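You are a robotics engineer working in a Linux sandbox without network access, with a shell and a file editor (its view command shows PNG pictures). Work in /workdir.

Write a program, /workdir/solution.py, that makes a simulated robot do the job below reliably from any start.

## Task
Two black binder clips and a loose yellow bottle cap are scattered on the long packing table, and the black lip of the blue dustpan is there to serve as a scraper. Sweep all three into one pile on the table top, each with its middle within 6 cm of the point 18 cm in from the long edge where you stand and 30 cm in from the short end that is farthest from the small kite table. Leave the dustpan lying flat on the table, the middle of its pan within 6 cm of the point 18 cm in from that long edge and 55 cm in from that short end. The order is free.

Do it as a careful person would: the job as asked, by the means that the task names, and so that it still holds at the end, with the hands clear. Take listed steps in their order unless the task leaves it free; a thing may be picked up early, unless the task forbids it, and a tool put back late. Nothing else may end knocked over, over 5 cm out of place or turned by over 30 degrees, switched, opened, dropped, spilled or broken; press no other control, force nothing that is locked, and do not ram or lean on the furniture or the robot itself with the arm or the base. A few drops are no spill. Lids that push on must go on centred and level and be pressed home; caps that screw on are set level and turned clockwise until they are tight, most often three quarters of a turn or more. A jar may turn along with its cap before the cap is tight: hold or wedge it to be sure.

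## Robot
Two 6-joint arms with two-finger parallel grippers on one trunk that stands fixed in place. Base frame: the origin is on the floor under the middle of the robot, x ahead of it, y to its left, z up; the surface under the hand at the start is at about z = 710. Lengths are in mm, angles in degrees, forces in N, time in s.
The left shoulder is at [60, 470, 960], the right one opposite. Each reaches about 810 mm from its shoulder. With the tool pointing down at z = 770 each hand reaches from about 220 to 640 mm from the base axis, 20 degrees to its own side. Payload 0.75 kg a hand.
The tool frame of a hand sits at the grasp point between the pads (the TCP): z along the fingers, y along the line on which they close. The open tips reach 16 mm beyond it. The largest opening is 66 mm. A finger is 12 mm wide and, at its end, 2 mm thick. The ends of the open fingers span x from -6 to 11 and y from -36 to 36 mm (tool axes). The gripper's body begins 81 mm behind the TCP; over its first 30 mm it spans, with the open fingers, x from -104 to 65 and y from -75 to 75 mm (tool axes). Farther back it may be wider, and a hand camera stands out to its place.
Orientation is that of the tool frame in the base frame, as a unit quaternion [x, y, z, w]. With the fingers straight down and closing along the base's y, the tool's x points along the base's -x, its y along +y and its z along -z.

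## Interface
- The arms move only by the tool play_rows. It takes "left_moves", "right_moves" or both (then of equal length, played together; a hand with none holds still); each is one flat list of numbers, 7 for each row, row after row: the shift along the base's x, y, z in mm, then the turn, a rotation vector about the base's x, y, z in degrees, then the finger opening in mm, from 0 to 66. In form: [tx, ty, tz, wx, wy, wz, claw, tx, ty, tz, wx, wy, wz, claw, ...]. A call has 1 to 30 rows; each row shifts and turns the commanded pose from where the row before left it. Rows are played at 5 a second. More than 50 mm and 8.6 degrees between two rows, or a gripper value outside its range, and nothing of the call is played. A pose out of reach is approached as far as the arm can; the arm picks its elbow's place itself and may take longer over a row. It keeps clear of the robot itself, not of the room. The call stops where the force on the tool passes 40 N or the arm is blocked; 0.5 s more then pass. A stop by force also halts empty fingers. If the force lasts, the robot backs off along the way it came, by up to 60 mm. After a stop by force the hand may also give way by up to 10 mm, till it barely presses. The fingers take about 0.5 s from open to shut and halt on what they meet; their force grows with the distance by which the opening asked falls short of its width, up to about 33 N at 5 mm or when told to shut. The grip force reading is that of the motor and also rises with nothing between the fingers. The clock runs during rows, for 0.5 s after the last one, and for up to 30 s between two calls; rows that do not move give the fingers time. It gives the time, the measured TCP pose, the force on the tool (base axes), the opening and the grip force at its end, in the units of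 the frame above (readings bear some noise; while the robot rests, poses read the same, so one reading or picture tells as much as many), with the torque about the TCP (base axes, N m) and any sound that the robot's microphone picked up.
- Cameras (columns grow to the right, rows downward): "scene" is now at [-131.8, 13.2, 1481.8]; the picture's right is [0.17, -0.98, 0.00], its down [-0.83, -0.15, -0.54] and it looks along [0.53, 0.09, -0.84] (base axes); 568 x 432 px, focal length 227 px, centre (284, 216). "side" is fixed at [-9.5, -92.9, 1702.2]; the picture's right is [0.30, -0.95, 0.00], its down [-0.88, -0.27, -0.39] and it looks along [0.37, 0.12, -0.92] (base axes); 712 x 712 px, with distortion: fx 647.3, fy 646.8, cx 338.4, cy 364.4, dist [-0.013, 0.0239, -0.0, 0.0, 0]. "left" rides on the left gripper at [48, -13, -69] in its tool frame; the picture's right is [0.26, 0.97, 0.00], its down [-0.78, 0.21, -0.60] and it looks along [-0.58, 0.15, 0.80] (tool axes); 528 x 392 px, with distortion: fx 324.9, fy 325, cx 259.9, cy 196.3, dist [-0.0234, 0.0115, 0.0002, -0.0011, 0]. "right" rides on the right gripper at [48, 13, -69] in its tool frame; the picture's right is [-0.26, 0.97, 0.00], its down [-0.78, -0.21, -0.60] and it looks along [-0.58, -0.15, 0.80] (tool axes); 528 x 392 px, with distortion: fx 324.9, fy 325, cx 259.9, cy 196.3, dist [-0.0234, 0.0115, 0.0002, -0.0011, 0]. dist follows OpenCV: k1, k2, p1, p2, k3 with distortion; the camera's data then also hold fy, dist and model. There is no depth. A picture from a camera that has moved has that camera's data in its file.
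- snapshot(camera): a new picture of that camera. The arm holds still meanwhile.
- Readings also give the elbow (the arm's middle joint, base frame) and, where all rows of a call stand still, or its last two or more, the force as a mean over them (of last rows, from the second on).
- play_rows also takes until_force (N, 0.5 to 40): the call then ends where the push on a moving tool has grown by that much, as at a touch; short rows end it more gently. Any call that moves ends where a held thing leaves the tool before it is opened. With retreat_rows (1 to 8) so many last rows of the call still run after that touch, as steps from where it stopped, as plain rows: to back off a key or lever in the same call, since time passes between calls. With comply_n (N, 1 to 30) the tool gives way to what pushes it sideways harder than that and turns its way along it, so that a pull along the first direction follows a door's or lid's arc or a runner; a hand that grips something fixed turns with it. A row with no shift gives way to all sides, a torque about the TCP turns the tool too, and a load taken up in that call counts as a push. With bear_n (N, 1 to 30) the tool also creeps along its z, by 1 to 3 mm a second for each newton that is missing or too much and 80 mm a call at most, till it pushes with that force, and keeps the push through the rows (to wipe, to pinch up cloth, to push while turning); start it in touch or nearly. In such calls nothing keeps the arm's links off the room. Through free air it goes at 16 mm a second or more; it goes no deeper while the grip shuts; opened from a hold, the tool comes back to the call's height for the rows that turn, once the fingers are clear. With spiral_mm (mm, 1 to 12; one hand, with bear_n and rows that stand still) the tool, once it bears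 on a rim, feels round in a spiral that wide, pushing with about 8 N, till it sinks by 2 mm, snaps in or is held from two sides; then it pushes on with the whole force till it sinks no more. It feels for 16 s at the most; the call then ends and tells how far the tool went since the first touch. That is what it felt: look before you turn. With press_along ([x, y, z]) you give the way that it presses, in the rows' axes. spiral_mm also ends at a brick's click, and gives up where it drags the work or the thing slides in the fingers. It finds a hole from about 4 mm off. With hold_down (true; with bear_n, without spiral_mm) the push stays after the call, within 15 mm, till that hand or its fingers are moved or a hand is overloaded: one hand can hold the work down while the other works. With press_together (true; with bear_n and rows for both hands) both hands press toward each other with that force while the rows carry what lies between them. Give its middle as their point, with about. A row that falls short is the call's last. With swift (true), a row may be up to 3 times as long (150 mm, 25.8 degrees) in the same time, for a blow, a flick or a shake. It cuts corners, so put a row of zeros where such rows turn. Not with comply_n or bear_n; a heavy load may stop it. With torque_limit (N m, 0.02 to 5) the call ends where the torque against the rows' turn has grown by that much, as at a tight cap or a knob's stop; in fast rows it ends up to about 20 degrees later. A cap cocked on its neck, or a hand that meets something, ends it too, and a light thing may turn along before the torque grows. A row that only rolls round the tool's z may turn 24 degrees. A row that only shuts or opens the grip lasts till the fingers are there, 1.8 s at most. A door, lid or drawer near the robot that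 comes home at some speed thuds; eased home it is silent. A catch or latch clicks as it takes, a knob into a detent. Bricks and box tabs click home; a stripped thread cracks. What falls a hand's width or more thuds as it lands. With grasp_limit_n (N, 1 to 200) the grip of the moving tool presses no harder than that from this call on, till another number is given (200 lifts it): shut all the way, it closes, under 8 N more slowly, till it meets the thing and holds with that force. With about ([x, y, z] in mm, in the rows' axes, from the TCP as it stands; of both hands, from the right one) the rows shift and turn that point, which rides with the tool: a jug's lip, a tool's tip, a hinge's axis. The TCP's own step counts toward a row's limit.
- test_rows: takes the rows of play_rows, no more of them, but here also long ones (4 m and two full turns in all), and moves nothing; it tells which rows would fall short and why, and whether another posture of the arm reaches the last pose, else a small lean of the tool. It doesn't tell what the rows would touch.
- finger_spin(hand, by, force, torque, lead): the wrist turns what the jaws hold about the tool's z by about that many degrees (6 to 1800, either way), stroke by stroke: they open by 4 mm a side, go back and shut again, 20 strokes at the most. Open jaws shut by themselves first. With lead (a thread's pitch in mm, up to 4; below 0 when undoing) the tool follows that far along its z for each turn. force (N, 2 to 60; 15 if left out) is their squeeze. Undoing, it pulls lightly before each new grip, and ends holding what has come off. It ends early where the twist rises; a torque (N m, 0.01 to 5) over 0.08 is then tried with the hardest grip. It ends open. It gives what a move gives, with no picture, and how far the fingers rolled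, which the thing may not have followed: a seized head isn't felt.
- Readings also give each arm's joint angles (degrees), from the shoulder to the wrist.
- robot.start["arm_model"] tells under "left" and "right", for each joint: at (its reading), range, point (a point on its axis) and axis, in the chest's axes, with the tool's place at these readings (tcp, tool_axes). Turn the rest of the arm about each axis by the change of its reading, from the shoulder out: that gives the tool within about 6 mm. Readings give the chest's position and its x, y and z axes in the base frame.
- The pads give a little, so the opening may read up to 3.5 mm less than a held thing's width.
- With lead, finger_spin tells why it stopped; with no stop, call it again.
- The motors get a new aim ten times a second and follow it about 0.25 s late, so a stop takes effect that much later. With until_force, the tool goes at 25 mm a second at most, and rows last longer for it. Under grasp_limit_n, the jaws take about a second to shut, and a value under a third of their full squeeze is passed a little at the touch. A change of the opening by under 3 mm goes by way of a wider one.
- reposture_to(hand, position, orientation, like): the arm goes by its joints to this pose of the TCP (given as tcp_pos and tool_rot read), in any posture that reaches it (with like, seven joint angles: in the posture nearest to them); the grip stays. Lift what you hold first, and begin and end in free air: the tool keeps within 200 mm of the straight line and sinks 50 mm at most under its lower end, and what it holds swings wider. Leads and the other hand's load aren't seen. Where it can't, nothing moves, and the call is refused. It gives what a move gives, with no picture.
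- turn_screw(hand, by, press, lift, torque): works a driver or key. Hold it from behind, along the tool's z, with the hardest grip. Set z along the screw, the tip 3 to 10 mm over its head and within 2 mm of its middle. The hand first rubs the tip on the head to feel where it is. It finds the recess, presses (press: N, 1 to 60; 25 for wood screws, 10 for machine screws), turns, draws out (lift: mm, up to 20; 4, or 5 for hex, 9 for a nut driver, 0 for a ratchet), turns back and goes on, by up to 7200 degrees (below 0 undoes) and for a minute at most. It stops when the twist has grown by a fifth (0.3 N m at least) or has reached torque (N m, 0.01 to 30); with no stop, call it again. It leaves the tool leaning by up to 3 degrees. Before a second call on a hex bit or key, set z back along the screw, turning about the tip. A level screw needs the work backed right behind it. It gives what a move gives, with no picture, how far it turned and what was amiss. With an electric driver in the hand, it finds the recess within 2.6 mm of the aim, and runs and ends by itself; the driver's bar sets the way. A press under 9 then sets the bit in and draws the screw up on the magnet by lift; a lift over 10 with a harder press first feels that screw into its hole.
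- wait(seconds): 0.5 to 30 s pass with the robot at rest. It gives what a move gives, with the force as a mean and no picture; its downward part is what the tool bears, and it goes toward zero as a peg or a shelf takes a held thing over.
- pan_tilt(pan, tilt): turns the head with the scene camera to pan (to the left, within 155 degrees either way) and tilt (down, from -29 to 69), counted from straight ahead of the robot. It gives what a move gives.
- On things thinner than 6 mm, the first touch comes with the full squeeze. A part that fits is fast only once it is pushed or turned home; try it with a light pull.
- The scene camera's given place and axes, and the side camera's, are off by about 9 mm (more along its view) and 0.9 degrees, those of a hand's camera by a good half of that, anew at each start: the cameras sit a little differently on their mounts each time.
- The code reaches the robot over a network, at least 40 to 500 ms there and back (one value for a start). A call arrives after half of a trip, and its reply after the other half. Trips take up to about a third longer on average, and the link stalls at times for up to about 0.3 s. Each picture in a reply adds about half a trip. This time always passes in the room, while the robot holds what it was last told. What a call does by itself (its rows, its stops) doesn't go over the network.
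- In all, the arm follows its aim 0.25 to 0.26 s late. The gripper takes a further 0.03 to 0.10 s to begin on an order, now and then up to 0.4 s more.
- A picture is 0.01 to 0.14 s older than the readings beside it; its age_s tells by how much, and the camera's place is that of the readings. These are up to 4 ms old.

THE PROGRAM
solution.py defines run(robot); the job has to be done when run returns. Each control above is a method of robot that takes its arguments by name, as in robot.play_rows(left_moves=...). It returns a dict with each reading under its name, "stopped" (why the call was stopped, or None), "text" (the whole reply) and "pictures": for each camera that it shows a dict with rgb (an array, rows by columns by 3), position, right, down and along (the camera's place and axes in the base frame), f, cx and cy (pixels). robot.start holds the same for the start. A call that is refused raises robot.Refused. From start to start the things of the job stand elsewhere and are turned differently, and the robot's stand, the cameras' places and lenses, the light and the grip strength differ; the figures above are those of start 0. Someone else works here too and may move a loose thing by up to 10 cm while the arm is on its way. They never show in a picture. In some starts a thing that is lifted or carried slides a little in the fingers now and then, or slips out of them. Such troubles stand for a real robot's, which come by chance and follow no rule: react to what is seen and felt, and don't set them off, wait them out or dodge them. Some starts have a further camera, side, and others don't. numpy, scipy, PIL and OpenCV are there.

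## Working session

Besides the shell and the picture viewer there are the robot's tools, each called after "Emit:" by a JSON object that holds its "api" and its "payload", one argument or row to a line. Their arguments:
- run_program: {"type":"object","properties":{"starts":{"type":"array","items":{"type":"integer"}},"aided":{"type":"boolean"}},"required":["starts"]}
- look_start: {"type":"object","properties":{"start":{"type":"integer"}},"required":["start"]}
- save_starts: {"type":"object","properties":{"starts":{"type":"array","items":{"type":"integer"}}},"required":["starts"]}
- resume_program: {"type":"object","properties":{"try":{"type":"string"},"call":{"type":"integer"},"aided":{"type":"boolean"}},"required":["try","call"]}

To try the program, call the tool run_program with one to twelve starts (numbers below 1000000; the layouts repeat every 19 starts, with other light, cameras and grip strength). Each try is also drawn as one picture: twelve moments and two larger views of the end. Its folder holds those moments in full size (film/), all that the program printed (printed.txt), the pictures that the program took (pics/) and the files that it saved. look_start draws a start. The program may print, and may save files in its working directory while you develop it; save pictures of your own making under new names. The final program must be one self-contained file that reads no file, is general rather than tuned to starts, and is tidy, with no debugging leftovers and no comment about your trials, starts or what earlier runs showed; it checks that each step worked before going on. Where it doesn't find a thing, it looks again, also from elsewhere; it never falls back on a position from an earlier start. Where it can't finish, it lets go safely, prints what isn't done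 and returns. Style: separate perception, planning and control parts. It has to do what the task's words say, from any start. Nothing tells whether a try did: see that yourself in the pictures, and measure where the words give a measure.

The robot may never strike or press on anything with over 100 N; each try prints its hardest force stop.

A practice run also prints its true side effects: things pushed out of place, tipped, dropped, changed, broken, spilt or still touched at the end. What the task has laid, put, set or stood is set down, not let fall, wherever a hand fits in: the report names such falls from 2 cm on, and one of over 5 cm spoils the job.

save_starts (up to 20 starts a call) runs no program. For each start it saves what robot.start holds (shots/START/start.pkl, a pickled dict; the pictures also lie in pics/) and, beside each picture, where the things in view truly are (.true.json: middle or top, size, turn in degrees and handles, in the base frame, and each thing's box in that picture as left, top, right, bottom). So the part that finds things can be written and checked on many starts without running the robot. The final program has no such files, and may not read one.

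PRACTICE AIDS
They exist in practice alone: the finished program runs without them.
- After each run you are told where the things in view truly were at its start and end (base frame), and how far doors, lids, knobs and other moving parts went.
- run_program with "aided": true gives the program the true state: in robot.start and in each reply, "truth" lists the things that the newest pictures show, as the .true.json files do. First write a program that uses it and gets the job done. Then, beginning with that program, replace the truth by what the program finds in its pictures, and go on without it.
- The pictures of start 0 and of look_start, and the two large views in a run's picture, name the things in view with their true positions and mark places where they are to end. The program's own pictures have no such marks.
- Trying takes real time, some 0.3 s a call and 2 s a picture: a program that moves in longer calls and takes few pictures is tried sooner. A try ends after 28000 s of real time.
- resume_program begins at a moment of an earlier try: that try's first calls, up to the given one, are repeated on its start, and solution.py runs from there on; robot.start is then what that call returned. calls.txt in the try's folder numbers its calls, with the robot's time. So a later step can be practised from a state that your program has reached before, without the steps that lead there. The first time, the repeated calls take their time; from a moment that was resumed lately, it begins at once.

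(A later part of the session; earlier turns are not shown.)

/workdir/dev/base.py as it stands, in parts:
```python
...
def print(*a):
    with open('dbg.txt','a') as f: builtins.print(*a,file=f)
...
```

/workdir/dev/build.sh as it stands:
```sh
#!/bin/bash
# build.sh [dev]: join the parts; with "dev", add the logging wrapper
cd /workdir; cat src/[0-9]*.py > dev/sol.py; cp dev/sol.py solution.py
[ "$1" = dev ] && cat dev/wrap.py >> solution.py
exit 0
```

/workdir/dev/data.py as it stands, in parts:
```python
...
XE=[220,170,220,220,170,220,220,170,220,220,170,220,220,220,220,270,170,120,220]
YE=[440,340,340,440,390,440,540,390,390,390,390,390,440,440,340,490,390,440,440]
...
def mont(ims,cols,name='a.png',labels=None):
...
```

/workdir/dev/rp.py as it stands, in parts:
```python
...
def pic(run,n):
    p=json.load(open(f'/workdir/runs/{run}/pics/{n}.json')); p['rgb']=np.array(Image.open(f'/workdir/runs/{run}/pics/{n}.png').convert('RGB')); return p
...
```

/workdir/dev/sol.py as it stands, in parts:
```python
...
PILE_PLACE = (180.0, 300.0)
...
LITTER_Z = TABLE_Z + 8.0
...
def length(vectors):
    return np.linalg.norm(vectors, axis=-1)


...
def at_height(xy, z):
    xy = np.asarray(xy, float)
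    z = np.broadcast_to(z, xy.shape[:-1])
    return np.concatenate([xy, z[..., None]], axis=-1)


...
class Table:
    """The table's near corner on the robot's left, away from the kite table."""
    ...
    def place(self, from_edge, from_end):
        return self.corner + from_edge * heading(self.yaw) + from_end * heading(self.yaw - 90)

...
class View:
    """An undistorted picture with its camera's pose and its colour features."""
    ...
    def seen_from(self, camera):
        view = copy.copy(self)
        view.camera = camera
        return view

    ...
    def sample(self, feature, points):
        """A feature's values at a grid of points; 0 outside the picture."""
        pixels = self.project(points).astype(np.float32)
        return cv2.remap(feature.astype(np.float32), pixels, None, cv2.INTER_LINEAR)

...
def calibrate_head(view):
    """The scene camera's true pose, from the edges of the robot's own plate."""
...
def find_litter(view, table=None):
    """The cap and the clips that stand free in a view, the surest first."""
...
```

Emit:
{"api": "run_program", "payload": {
  "starts": [475004,475023,475042,475061,475080,475099,475016,475035,475054,475014,475033,475007]
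}}

```text
start 475004: the program ran to its end; ended at 132 s after 74 calls; force stops 0; side effects: none; picture: runs/032_start475004/film.png
truly, at the start (base frame, mm): binder clip middle [417.0, 196.0, 718.0], turned 90.0 degrees; packing table front top [300.0, -360.0, 710.0], turned -90.0 degrees; binder clip middle [478.0, -105.0, 718.0], turned 163.0 degrees; lid middle [270.0, -20.0, 717.0], turned -90.0 degrees; dustpan middle [322.0, -336.0, 742.0], turned -179.0 degrees
truly, at the end (base frame, mm): binder clip middle [357.0, 112.0, 718.0], turned 67.0 degrees; packing table front top [300.0, -360.0, 710.0], turned -90.0 degrees; binder clip middle [364.0, 62.0, 718.0], turned 152.0 degrees; lid middle [336.0, 75.0, 717.0], turned -83.0 degrees; dustpan middle [354.0, -111.0, 742.0], turned -75.0 degrees
The clips and the cap are in the pile, and the dustpan lies at its place.

start 475023: the program ran to its end; ended at 159 s after 74 calls; force stops 0; side effects: none; picture: runs/032_start475023/film.png
truly, at the start (base frame, mm): binder clip middle [417.0, 196.0, 718.0], turned 90.0 degrees; packing table front top [300.0, -360.0, 710.0], turned -90.0 degrees; binder clip middle [478.0, -105.0, 718.0], turned 163.0 degrees; lid middle [270.0, -20.0, 717.0], turned -90.0 degrees; dustpan middle [322.0, -336.0, 742.0], turned -179.0 degrees
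truly, at the end (base frame, mm): binder clip middle [356.0, 106.0, 718.0], turned 66.0 degrees; packing table front top [300.0, -360.0, 710.0], turned -90.0 degrees; binder clip middle [357.0, 58.0, 718.0], turned 150.0 degrees; lid middle [329.0, 77.0, 717.0], turned -93.0 degrees; dustpan middle [349.0, -105.0, 742.0], turned -76.0 degrees
The clips and the cap are in the pile, and the dustpan lies at its place.

start 475042: the program ran to its end; ended at 157 s after 91 calls; force stops 0; side effects: none; picture: runs/032_start475042/film.png
truly, at the start (base frame, mm): binder clip middle [417.0, 196.0, 718.0], turned 90.0 degrees; packing table front top [300.0, -360.0, 710.0], turned -90.0 degrees; binder clip middle [478.0, -105.0, 718.0], turned 163.0 degrees; lid middle [270.0, -20.0, 717.0], turned -90.0 degrees; dustpan middle [322.0, -336.0, 742.0], turned -179.0 degrees
truly, at the end (base frame, mm): binder clip middle [364.0, 116.0, 718.0], turned 57.0 degrees; packing table front top [300.0, -360.0, 710.0], turned -90.0 degrees; binder clip middle [359.0, 65.0, 718.0], turned 133.0 degrees; lid middle [336.0, 77.0, 717.0], turned -98.0 degrees; dustpan middle [358.0, -111.0, 742.0], turned -76.0 degrees
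Trying again: the dustpan left the fingers
The clips and the cap are in the pile, and the dustpan lies at its place.

start 475061: the program ran to its end; ended at 179 s after 91 calls; force stops 0; side effects: none; picture: runs/032_start475061/film.png
truly, at the start (base frame, mm): binder clip middle [417.0, 196.0, 718.0], turned 90.0 degrees; packing table front top [300.0, -360.0, 710.0], turned -90.0 degrees; binder clip middle [478.0, -105.0, 718.0], turned 163.0 degrees; lid middle [270.0, -20.0, 717.0], turned -90.0 degrees; dustpan middle [322.0, -336.0, 742.0], turned -179.0 degrees
truly, at the end (base frame, mm): binder clip middle [362.0, 118.0, 718.0], turned 60.0 degrees; packing table front top [300.0, -360.0, 710.0], turned -90.0 degrees; binder clip middle [371.0, 77.0, 718.0], turned -114.0 degrees; lid middle [338.0, 106.0, 717.0], turned -91.0 degrees; dustpan middle [357.0, -108.0, 742.0], turned -75.0 degrees
The clips and the cap are in the pile, and the dustpan lies at its place.

start 475080: the program ran to its end; ended at 140 s after 74 calls; force stops 0; side effects: none; picture: runs/032_start475080/film.png
truly, at the start (base frame, mm): binder clip middle [417.0, 196.0, 718.0], turned 90.0 degrees; packing table front top [300.0, -360.0, 710.0], turned -90.0 degrees; binder clip middle [478.0, -105.0, 718.0], turned 163.0 degrees; lid middle [270.0, -20.0, 717.0], turned -90.0 degrees; dustpan middle [322.0, -336.0, 742.0], turned -179.0 degrees
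truly, at the end (base frame, mm): binder clip middle [348.0, 114.0, 718.0], turned 63.0 degrees; packing table front top [300.0, -360.0, 710.0], turned -90.0 degrees; binder clip middle [356.0, 62.0, 718.0], turned 154.0 degrees; lid middle [328.0, 75.0, 717.0], turned -96.0 degrees; dustpan middle [353.0, -110.0, 742.0], turned -75.0 degrees
The clips and the cap are in the pile, and the dustpan lies at its place.

start 475099: the program ran to its end; ended at 209 s after 95 calls; force stops 0; side effects: none; picture: runs/032_start475099/film.png
truly, at the start (base frame, mm): binder clip middle [417.0, 196.0, 718.0], turned 90.0 degrees; packing table front top [300.0, -360.0, 710.0], turned -90.0 degrees; binder clip middle [478.0, -105.0, 718.0], turned 163.0 degrees; lid middle [270.0, -20.0, 717.0], turned -90.0 degrees; dustpan middle [322.0, -336.0, 742.0], turned -179.0 degrees
truly, at the end (base frame, mm): binder clip middle [362.0, 104.0, 718.0], turned 69.0 degrees; packing table front top [300.0, -360.0, 710.0], turned -90.0 degrees; binder clip middle [365.0, 68.0, 718.0], turned -111.0 degrees; lid middle [329.0, 89.0, 717.0], turned -85.0 degrees; dustpan middle [354.0, -109.0, 742.0], turned -76.0 degrees
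Trying again: the dustpan is not where it was seen
The clips and the cap are in the pile, and the dustpan lies at its place.

start 475016: the program ran to its end; ended at 201 s after 102 calls; force stops 0; side effects: none; picture: runs/032_start475016/film.png
truly, at the start (base frame, mm): binder clip middle [252.0, 314.0, 718.0], turned 153.0 degrees; packing table front top [300.0, -360.0, 710.0], turned -90.0 degrees; binder clip middle [494.0, 98.0, 718.0], turned 104.0 degrees; lid middle [270.0, -20.0, 717.0], turned -90.0 degrees; dustpan middle [309.0, -394.0, 742.0], turned 90.0 degrees
truly, at the end (base frame, mm): binder clip middle [344.0, 100.0, 718.0], turned 158.0 degrees; packing table front top [300.0, -360.0, 710.0], turned -90.0 degrees; binder clip middle [371.0, 78.0, 718.0], turned 69.0 degrees; lid middle [314.0, 70.0, 717.0], turned -79.0 degrees; dustpan middle [351.0, -114.0, 742.0], turned -75.0 degrees
The clips and the cap are in the pile, and the dustpan lies at its place.

start 475035: the program ran to its end; ended at 261 s after 112 calls; force stops 1, the hardest at 50 N; side effects: none; picture: runs/032_start475035/film.png
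truly, at the start (base frame, mm): binder clip middle [252.0, 314.0, 718.0], turned 153.0 degrees; packing table front top [300.0, -360.0, 710.0], turned -90.0 degrees; binder clip middle [494.0, 98.0, 718.0], turned 104.0 degrees; lid middle [270.0, -20.0, 717.0], turned -90.0 degrees; dustpan middle [309.0, -394.0, 742.0], turned 90.0 degrees
truly, at the end (base frame, mm): binder clip middle [352.0, 100.0, 718.0], turned 176.0 degrees; packing table front top [300.0, -360.0, 710.0], turned -90.0 degrees; binder clip middle [352.0, 61.0, 718.0], turned 84.0 degrees; lid middle [316.0, 82.0, 717.0], turned -106.0 degrees; dustpan middle [350.0, -111.0, 742.0], turned -76.0 degrees
Trying again: the right arm stopped: stopped in row 2 (right hand): the force on the tool passed its limit at 50 N (the readings are from after the stop); the commanded pose is now the measured one
The clips and the cap are in the pile, and the dustpan lies at its place.

start 475054: the program ran to its end; ended at 287 s after 139 calls; force stops 0; side effects: sleeve was pushed out of place; picture: runs/032_start475054/film.png
truly, at the start (base frame, mm): binder clip middle [252.0, 314.0, 718.0], turned 153.0 degrees; packing table front top [300.0, -360.0, 710.0], turned -90.0 degrees; binder clip middle [494.0, 98.0, 718.0], turned 104.0 degrees; lid middle [270.0, -20.0, 717.0], turned -90.0 degrees; dustpan middle [309.0, -394.0, 742.0], turned 90.0 degrees
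truly, at the end (base frame, mm): binder clip middle [324.0, 109.0, 718.0], turned 158.0 degrees; packing table front top [300.0, -360.0, 710.0], turned -90.0 degrees; binder clip middle [353.0, 86.0, 718.0], turned 80.0 degrees; lid middle [329.0, 66.0, 717.0], turned -45.0 degrees; dustpan middle [416.0, -164.0, 742.0], turned -178.0 degrees
Trying again: the dustpan is not where it was seen
The clips and the cap are in the pile, and the dustpan lies at its place.

start 475014: the program ran to its end; ended at 175 s after 93 calls; force stops 0; side effects: none; picture: runs/032_start475014/film.png
truly, at the start (base frame, mm): binder clip middle [291.0, 272.0, 718.0], turned -4.0 degrees; packing table front top [350.0, -410.0, 710.0], turned -90.0 degrees; binder clip middle [538.0, -103.0, 718.0], turned 72.0 degrees; lid middle [320.0, -70.0, 717.0], turned -90.0 degrees; dustpan middle [402.0, -348.0, 742.0], turned 2.0 degrees
truly, at the end (base frame, mm): binder clip middle [405.0, 79.0, 718.0], turned 70.0 degrees; packing table front top [350.0, -410.0, 710.0], turned -90.0 degrees; binder clip middle [414.0, 37.0, 718.0], turned 38.0 degrees; lid middle [386.0, 35.0, 717.0], turned -88.0 degrees; dustpan middle [381.0, -146.0, 742.0], turned -62.0 degrees
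The clips and the cap are in the pile, and the dustpan lies at its place.

start 475033: the program ran to its end; ended at 198 s after 103 calls; force stops 4, the hardest at 40 N; side effects: none; picture: runs/032_start475033/film.png
truly, at the start (base frame, mm): binder clip middle [291.0, 272.0, 718.0], turned -4.0 degrees; packing table front top [350.0, -410.0, 710.0], turned -90.0 degrees; binder clip middle [538.0, -103.0, 718.0], turned 72.0 degrees; lid middle [320.0, -70.0, 717.0], turned -90.0 degrees; dustpan middle [402.0, -347.0, 742.0], turned 2.0 degrees
truly, at the end (base frame, mm): binder clip middle [383.0, 69.0, 718.0], turned 0.0 degrees; packing table front top [350.0, -410.0, 710.0], turned -90.0 degrees; binder clip middle [418.0, 30.0, 718.0], turned 29.0 degrees; lid middle [375.0, 21.0, 717.0], turned -84.0 degrees; dustpan middle [385.0, -158.0, 742.0], turned -62.0 degrees
Trying again: the left arm stopped: stopped in row 4 (left hand): the force on the tool passed its limit at 40 N (the readings are from after the stop); the commanded pose is now the measured one
Trying again: the left arm stopped: stopped in row 3 (left hand): the force on the tool passed its limit at 40 N (the readings are from after the stop); the commanded pose is now the measured one
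Trying again: the left arm stopped: stopped in row 3 (left hand): the force on the tool passed its limit at 40 N (the readings are from after the stop); the commanded pose is now the measured one
Trying again: the left arm stopped: stopped in row 3 (left hand): the force on the tool passed its limit at 40 N (the readings are from after the stop); the commanded pose is now the measured one
The clips and the cap are in the pile, and the dustpan lies at its place.

start 475007: the program ran to its end; ended at 136 s after 77 calls; force stops 0; side effects: none; picture: runs/032_start475007/film.png
truly, at the start (base frame, mm): binder clip middle [422.0, 299.0, 718.0], turned 134.0 degrees; packing table front top [300.0, -360.0, 710.0], turned -90.0 degrees; binder clip middle [447.0, 51.0, 718.0], turned -40.0 degrees; lid middle [270.0, -20.0, 717.0], turned -90.0 degrees; dustpan middle [313.0, -286.0, 742.0], turned -93.0 degrees
truly, at the end (base frame, mm): binder clip middle [389.0, 100.0, 718.0], turned 160.0 degrees; packing table front top [300.0, -360.0, 710.0], turned -90.0 degrees; binder clip middle [375.0, 63.0, 718.0], turned -82.0 degrees; lid middle [328.0, 73.0, 717.0], turned -93.0 degrees; dustpan middle [347.0, -111.0, 742.0], turned -76.0 degrees
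The clips and the cap are in the pile, and the dustpan lies at its place.
```

```bash
cd /workdir/dev && cat > seq3.py <<'E'
# seq3.py RUN [first last]: wide top views whenever the things have moved
from rp import *
from data import XE,YE
import glob,os
run=sys.argv[1]; s=int(run.split('start')[1])%19; T=Table(np.array([XE[s],YE[s]]),0.); pile=T.place(*PILE_PLACE)
a,b=map(int,sys.argv[2:4]) if len(sys.argv)>2 else (1,9999)
N=[os.path.basename(f)[:-4] for f in sorted(glob.glob(f'../runs/{run}/pics/*_scene.png'))][1:]
cam=calibrate_head(View(pic(run,N[0])))
ims=[];lab=[];last=None
G=pile+np.moveaxis(np.indices((280,360)),0,-1)*-2.0+[380,290]
for n in N:
    if not a<=int(n[:3])<=b: continue
    p=pic(run,n); v=View(p).seen_from(cam); L=find_litter(v,T)
    same=last is not None and len(L)==3 and all(min(length(t.xy-u.xy) for u in last)<3.5 for t in L)
    print(n,[(t.kind,(t.xy-pile).round().astype(int).tolist()) for t in L],'same' if same else '')
    if len(sys.argv)<3 and (len(L)<3 or same): continue
    last=L or None
    o=np.dstack([v.sample(p['rgb'][...,k],at_height(G,LITTER_Z)) for k in range(3)]); w=v.sample(v.warmth,at_height(G,LITTER_Z)); o[...,2]+=np.clip((0.95-w)*200,0,50)*(o[...,0]>100); o=o.clip(0,255).astype(np.uint8).copy()
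    cv2.circle(o,(145,190),30,(255,255,255))
    ims.append(o); lab.append(n[:3])
mont(ims[:20],5,labels=lab)
E
python3 seq3.py 032_start475054 > t.txt; grep -v same t.txt; cp ../pics/a.png ../pics/c.png; python3 seq3.py 032_start475054 60 150 >/dev/null; grep -n -i "stop" ../runs/032_start475035/calls.txt ../runs/032_start475033/calls.txt
```

```text
005_scene [('cap', [-78, -110]), ('clip', [158, 11]), ('clip', [-91, 235])] 
034_scene [('cap', [-78, -110]), ('clip', [-91, 234])] 
038_scene [('cap', [-78, -110]), ('clip', [-91, 234])] 
049_scene [('cap', [-78, -110]), ('clip', [158, 11])] 
057_scene [('cap', [-78, -110]), ('clip', [158, 11])] 
059_scene [('cap', [-78, -110]), ('clip', [13, 218]), ('clip', [158, 11])] 
063_scene [('cap', [-78, -110]), ('clip', [158, 11])] 
071_scene [('cap', [-78, -110])] 
073_scene [('cap', [-78, -110]), ('clip', [11, 17]), ('clip', [157, 11])] 
077_scene [('cap', [-76, -109]), ('clip', [10, 17])] 
085_scene [] 
087_scene [('cap', [-11, -21]), ('clip', [158, 11]), ('clip', [11, 17])] 
097_scene [('cap', [-11, -21]), ('clip', [10, 16]), ('clip', [155, -41])] 
109_scene [('cap', [-52, -21]), ('clip', [-27, 25])] 
111_scene [('cap', [-52, -20]), ('clip', [17, -7]), ('clip', [-23, 26])] 
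138_scene [] 
145_scene [] 
147_scene [('cap', [-18, -23]), ('clip', [-20, 31]), ('clip', [17, -7])] 
```

View /workdir/pics/c.png

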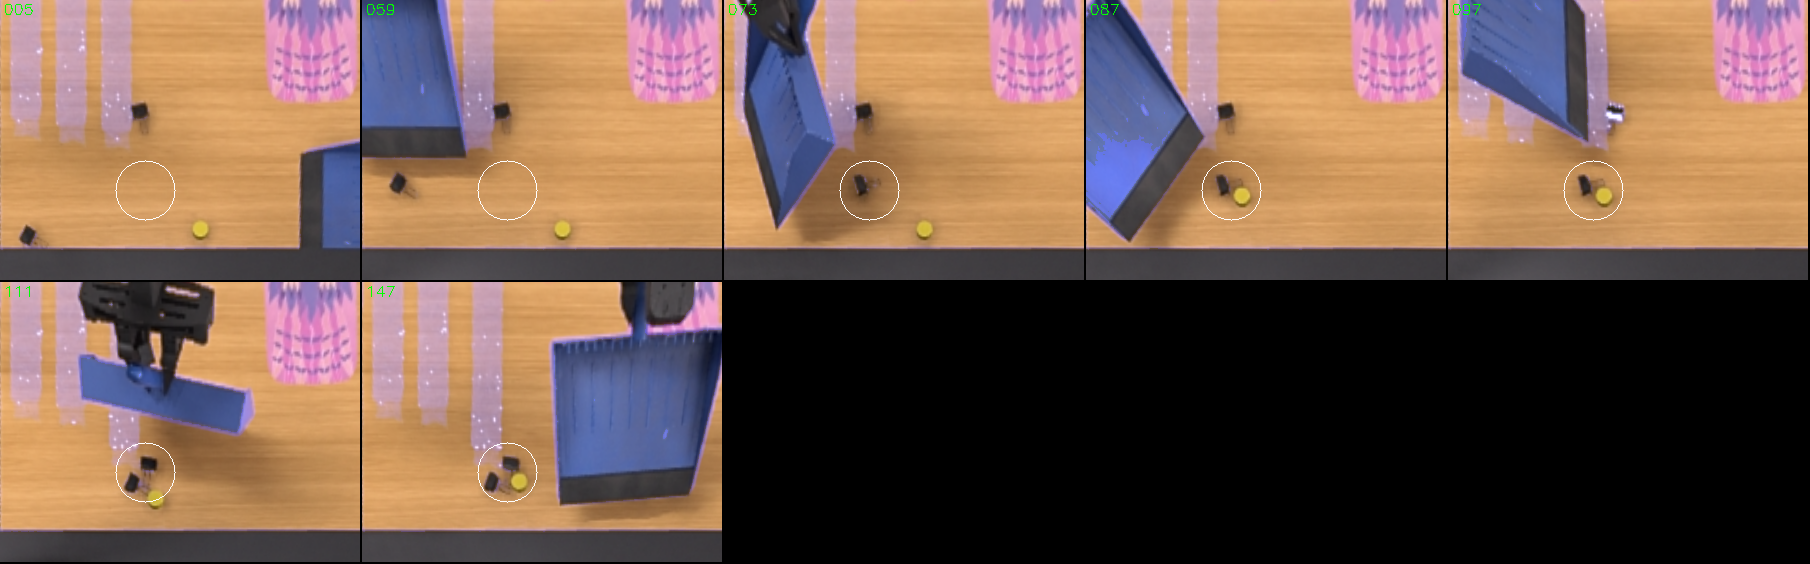

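View /workdir/runs/032_start475033/film.png

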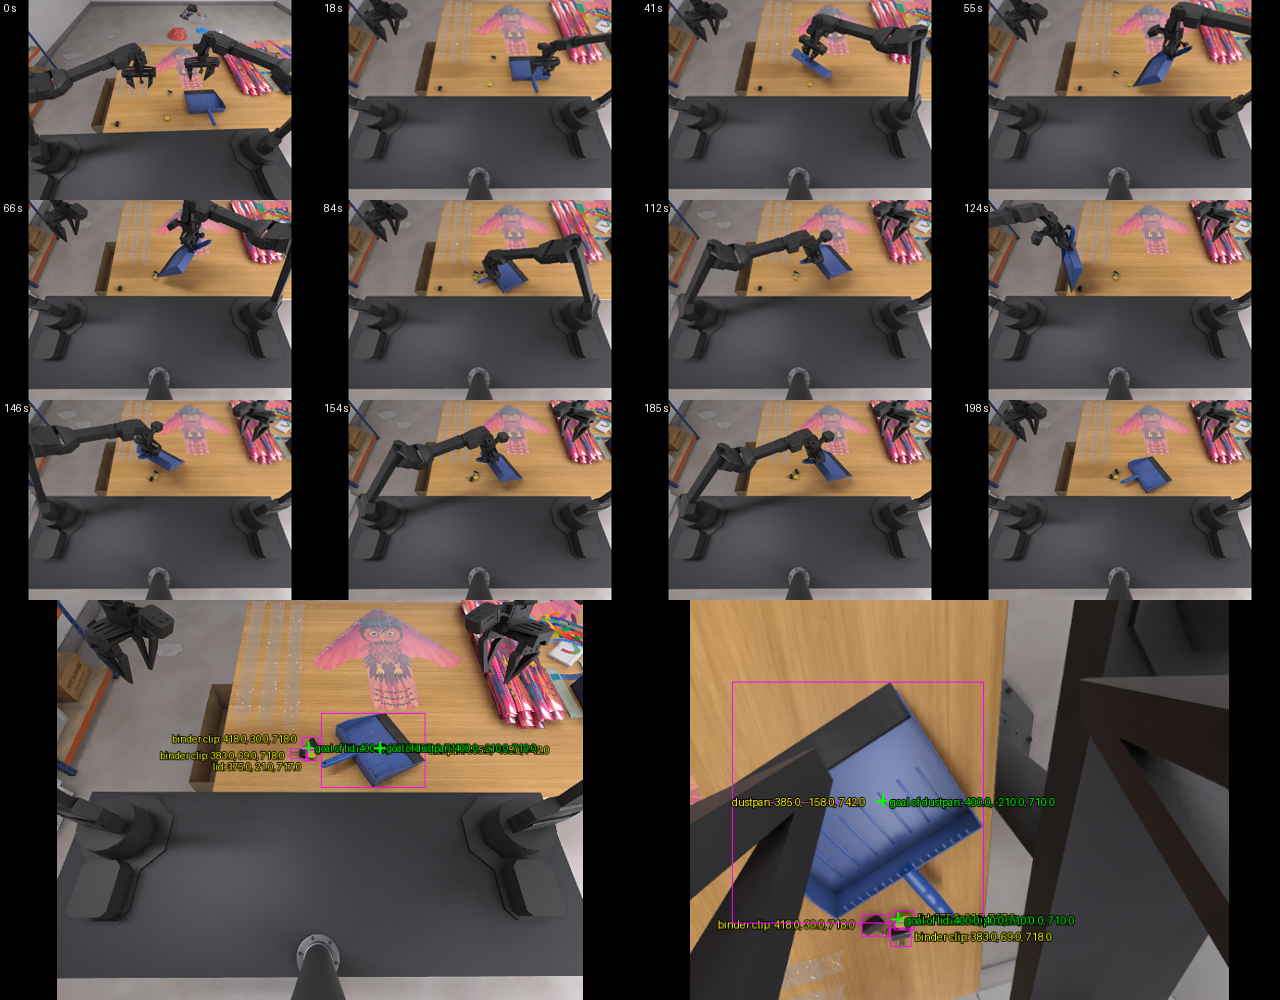

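```bash
cd /workdir && dev/build.sh dev; sed -n 60,105p runs/032_start475033/calls.txt | tr '\n' ';'; echo; sed -n 1,50p runs/032_start475035/calls.txt | tr '\n' ';'; ls runs/032_start475033/pics/*.png | tail -22 | xargs -n1 basename | tr '\n' ' '; ls runs/032_start475035/pics/*.png | head -24 | xargs -n1 basename | tr '\n' ' '
```

```text
60 123.4 s play_rows;61 123.6 s snapshot;62 125.2 s play_rows;63 127.1 s play_rows;64 130.0 s play_rows;65 133.0 s play_rows;66 134.1 s play_rows;67 136.3 s play_rows;68 136.5 s snapshot;69 138.1 s play_rows;70 138.3 s snapshot;71 145.7 s play_rows;72 148.2 s play_rows;73 148.4 s snapshot;74 150.1 s play_rows;75 150.3 s snapshot;76 151.7 s play_rows;77 151.9 s snapshot;78 153.4 s play_rows;79 153.6 s snapshot;80 155.1 s play_rows;81 156.9 s play_rows;82 157.1 s snapshot;83 164.0 s play_rows;84 164.2 s snapshot;85 165.6 s play_rows;86 167.4 s play_rows;87 168.7 s play_rows;88 170.0 s play_rows;89 171.1 s play_rows;90 173.1 s play_rows;91 173.3 s snapshot;92 175.3 s play_rows;93 175.5 s snapshot;94 182.8 s play_rows;95 184.6 s play_rows;96 184.9 s snapshot;97 187.8 s play_rows;98 189.5 s play_rows;99 190.6 s play_rows;100 192.4 s play_rows;101 194.1 s play_rows;102 197.8 s play_rows;103 198.0 s snapshot;
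1 4.0 s play_rows;2 8.1 s play_rows;3 9.6 s pan_tilt;4 10.0 s snapshot;5 10.8 s snapshot;6 11.5 s snapshot;7 21.8 s play_rows;8 22.1 s snapshot;9 22.8 s snapshot;10 25.5 s play_rows;11 26.9 s play_rows;12 29.6 s play_rows;13 30.0 s snapshot;14 40.8 s play_rows;15 41.2 s snapshot;16 41.8 s snapshot;17 44.6 s play_rows;18 45.9 s play_rows;19 46.3 s snapshot;20 48.4 s play_rows;21 50.0 s play_rows;22 54.1 s play_rows;23 54.5 s snapshot;24 70.0 s play_rows;25 71.1 s play_rows;26 71.5 s snapshot;27 75.0 s play_rows;28 77.3 s play_rows;29 78.5 s play_rows;30 80.2 s play_rows;31 81.9 s play_rows;32 88.2 s play_rows;33 88.6 s snapshot;34 97.0 s play_rows;35 97.4 s snapshot;36 98.1 s snapshot;37 100.9 s play_rows;38 102.2 s play_rows;39 102.6 s snapshot;40 104.8 s play_rows;41 106.3 s play_rows;42 109.6 s play_rows;43 110.0 s snapshot;44 112.4 s play_rows;45 112.8 s snapshot;46 123.7 s play_rows;47 125.0 s play_rows;48 125.4 s snapshot;49 127.3 s play_rows;50 129.2 s play_rows;044_scene.png 046_scene.png 049_scene.png 058_scene.png 061_scene.png 062_left.png 065_scene.png 070_scene.png 072_scene.png 075_scene.png 083_scene.png 085_scene.png 089_scene.png 091_scene.png 093_scene.png 095_scene.png 098_scene.png 100_scene.png 108_scene.png 110_scene.png 113_scene.png 121_scene.png 000_left.png 000_right.png 000_scene.png 000_side.png 005_scene.png 006_left.png 007_scene.png 010_scene.png 011_right.png 016_scene.png 019_scene.png 020_right.png 023_scene.png 028_scene.png 032_scene.png 041_scene.png 044_scene.png 045_left.png 048_scene.png 053_scene.png 055_scene.png 059_scene.png 067_scene.png 069_scene.png 
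```

Emit:
{"api": "run_program", "payload": {
  "starts": [475033,475035],
  "aided": true
}}

```text
start 475033: the program ran to its end; ended at 185 s after 90 calls; force stops 0; side effects: none; picture: runs/033_start475033/film.png
truly, at the start (base frame, mm): binder clip middle [291.0, 272.0, 718.0], turned -4.0 degrees; packing table front top [350.0, -410.0, 710.0], turned -90.0 degrees; binder clip middle [538.0, -103.0, 718.0], turned 72.0 degrees; lid middle [320.0, -70.0, 717.0], turned -90.0 degrees; dustpan middle [402.0, -347.0, 742.0], turned 2.0 degrees
truly, at the end (base frame, mm): binder clip middle [406.0, 59.0, 718.0], turned -42.0 degrees; packing table front top [350.0, -410.0, 710.0], turned -90.0 degrees; binder clip middle [428.0, 19.0, 718.0], turned 33.0 degrees; lid middle [387.0, 12.0, 717.0], turned -84.0 degrees; dustpan middle [369.0, -132.0, 742.0], turned -77.0 degrees
The clips and the cap are in the pile, and the dustpan lies at its place.

start 475035: the program ran to its end; ended at 242 s after 104 calls; force stops 0; side effects: sleeve was pushed out of place; picture: runs/033_start475035/film.png
truly, at the start (base frame, mm): binder clip middle [252.0, 314.0, 718.0], turned 153.0 degrees; packing table front top [300.0, -360.0, 710.0], turned -90.0 degrees; binder clip middle [494.0, 98.0, 718.0], turned 104.0 degrees; lid middle [270.0, -20.0, 717.0], turned -90.0 degrees; dustpan middle [309.0, -394.0, 742.0], turned 90.0 degrees
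truly, at the end (base frame, mm): binder clip middle [350.0, 100.0, 718.0], turned 174.0 degrees; packing table front top [300.0, -360.0, 710.0], turned -90.0 degrees; binder clip middle [349.0, 61.0, 718.0], turned 83.0 degrees; lid middle [318.0, 86.0, 717.0], turned -114.0 degrees; dustpan middle [350.0, -110.0, 742.0], turned -75.0 degrees
The clips and the cap are in the pile, and the dustpan lies at its place.
```

```bash
cd /workdir && ls && ls runs | tail -20 && wc -l src/* && cat src/00_head.py
```

```text
dev
pics
runs
shots
solution.py
src
start0
031_start950007
031_start950008
031_start950009
031_start950010
031_start950011
031_start950017
032_start475004
032_start475007
032_start475014
032_start475016
032_start475023
032_start475033
032_start475035
032_start475042
032_start475054
032_start475061
032_start475080
032_start475099
033_start475033
033_start475035
  159 src/00_head.py
  538 src/10_perception.py
  622 src/20_planning.py
  160 src/30_control.py
  352 src/40_job.py
 1831 total
"""Sweep two binder clips and a bottle cap into a pile with a dustpan's lip.

The dustpan is pinched at the root of its handle. That pinch acts as a hinge:
in the air the pan hangs lip down with its handle resting against the hand, and
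on the table the lip bears only the pan's own weight. The lip either pushes a
thing ahead of the pan or draws it back toward the hand; one end of it may be
raised to spare other things. Each stroke is planned from a new look at the
table. Where one arm cannot reach, it lays the pan down for the other.

Parts: geometry, perception, planning, control, and the job that joins them.
Lengths are in mm and angles in degrees, in the base frame unless noted.
"""
import copy
import itertools
from dataclasses import dataclass, replace

import cv2
import numpy as np
from scipy import ndimage
from scipy.optimize import least_squares
from scipy.spatial.transform import Rotation

# =============================================================================
# Geometry
# =============================================================================

# The task: places are (in from the long edge, in from the short end).
TABLE_Z = 710.0
PILE_PLACE = (180.0, 300.0)
PAN_PLACE = (180.0, 550.0)
LITTER = ("cap", "clip", "clip")
LITTER_Z = TABLE_Z + 8.0

# The robot.
HANDS = ("left", "right")
SIDE = {"left": 1.0, "right": -1.0}
OTHER = {"left": "right", "right": "left"}
SHOULDER = {hand: np.array([60.0, 470.0 * SIDE[hand], 960.0]) for hand in HANDS}
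UPPER_ARM, FOREARM, WRIST_TO_TCP = 306.0, 300.0, 200.0
PLATE_FRONT, PLATE_BACK, PLATE_HALF_WIDTH = 179.0, -237.0, 600.0
PLATE_TOP, PLATE_BOTTOM = 830.0, 770.0
TOOL_DOWN = np.diag([-1.0, 1.0, -1.0])
HAND_CAMERA = np.array([55.0, 0.0, -82.0])      # black, and of a clip's size
OPEN = 66.0
OPEN_FINGER = np.array([[-2.3, 33, 16.7], [7.9, 33, 16.7], [-8.3, 33, -15],
                        [14.8, 33, -15], [-8.3, 46, -15], [14.8, 46, -15]])

# The dustpan, in its own frame: the origin is the middle of the lip's edge and
# x runs from the handle to the lip.
PAN_HALF_WIDTH, PAN_DEPTH, PAN_HEIGHT, PAN_LENGTH = 121.5, 215.5, 48.0, 341.0
PAN_MIDDLE = np.array([-118.0, 0.0, 0.0])
GRIP = np.array([-234.0, 0.0, 41.0])

UP = np.array([0.0, 0.0, 1.0])


def wrap(angle):
    return (angle + 180.0) % 360.0 - 180.0


def length(vectors):
    return np.linalg.norm(vectors, axis=-1)


def bearing(vectors):
    return np.degrees(np.arctan2(vectors[..., 1], vectors[..., 0]))


def heading(angle):
    """Unit vectors in the table's plane."""
    angle = np.radians(angle)
    return np.stack([np.cos(angle), np.sin(angle)], axis=-1)


def at_height(xy, z):
    xy = np.asarray(xy, float)
    z = np.broadcast_to(z, xy.shape[:-1])
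    return np.concatenate([xy, z[..., None]], axis=-1)


def turn(axis, angle):
    """Rotation matrices about "x", "y" or "z"."""
    k = "xyz".index(axis)
    i, j = (k + 1) % 3, (k + 2) % 3
    angle = np.radians(angle)
    matrix = np.zeros(np.shape(angle) + (3, 3))
    matrix[..., k, k] = 1.0
    matrix[..., i, i] = matrix[..., j, j] = np.cos(angle)
    matrix[..., j, i] = np.sin(angle)
    matrix[..., i, j] = -np.sin(angle)
    return matrix


def from_rotvec(vector):
    return Rotation.from_rotvec(np.array(vector, float), degrees=True).as_matrix()


def to_rotvec(matrix):
    return Rotation.from_matrix(matrix).as_rotvec(degrees=True)


class Batch:
    """A record whose fields may be arrays over many alternatives; indexing picks from them."""

    def __getitem__(self, index):
        return type(self)(*(field[index] for field in vars(self).values()))


@dataclass
class Pose(Batch):
    pos: np.ndarray
    rot: np.ndarray

    def point(self, local):
        return self.pos + self.rot @ np.asarray(local, float)

    def points(self, local):
        return self.pos[..., None, :] + local @ np.swapaxes(self.rot, -1, -2)

    def nudged(self, shift, rotvec, pivot):
        """This pose turned about a point and then shifted."""
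        rot = from_rotvec(rotvec)
        return Pose(pivot + shift + rot @ (self.pos - pivot), rot @ self.rot)

    @property
    def yaw(self):
        """Where the lip points, both for the pan and for a tool that holds it."""
        return wrap(bearing(self.rot[..., 1]) - 90.0)


def raised(pose, height):
    return Pose(pose.pos + height * UP, pose.rot)


def pan_pose(lip, yaw, pitch=0.0, lift=0.0, bank=0.0):
    """The pan with the lower end of its lip `lift` above the table."""
    height = TABLE_Z + lift + PAN_HALF_WIDTH * np.abs(np.sin(np.radians(bank)))
    return Pose(at_height(lip, height), turn("z", yaw) @ turn("x", bank) @ turn("y", pitch))


@dataclass
class Table:
    """The table's near corner on the robot's left, away from the kite table."""
    corner: np.ndarray
    yaw: float

    def place(self, from_edge, from_end):
        return self.corner + from_edge * heading(self.yaw) + from_end * heading(self.yaw - 90)

    def from_edge(self, xy):
        return (xy - self.corner) @ heading(self.yaw)

    def from_end(self, xy):
        return (xy - self.corner) @ heading(self.yaw - 90)

    def inset(self, xy):
        return np.minimum(self.from_edge(xy), self.from_end(xy))
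```

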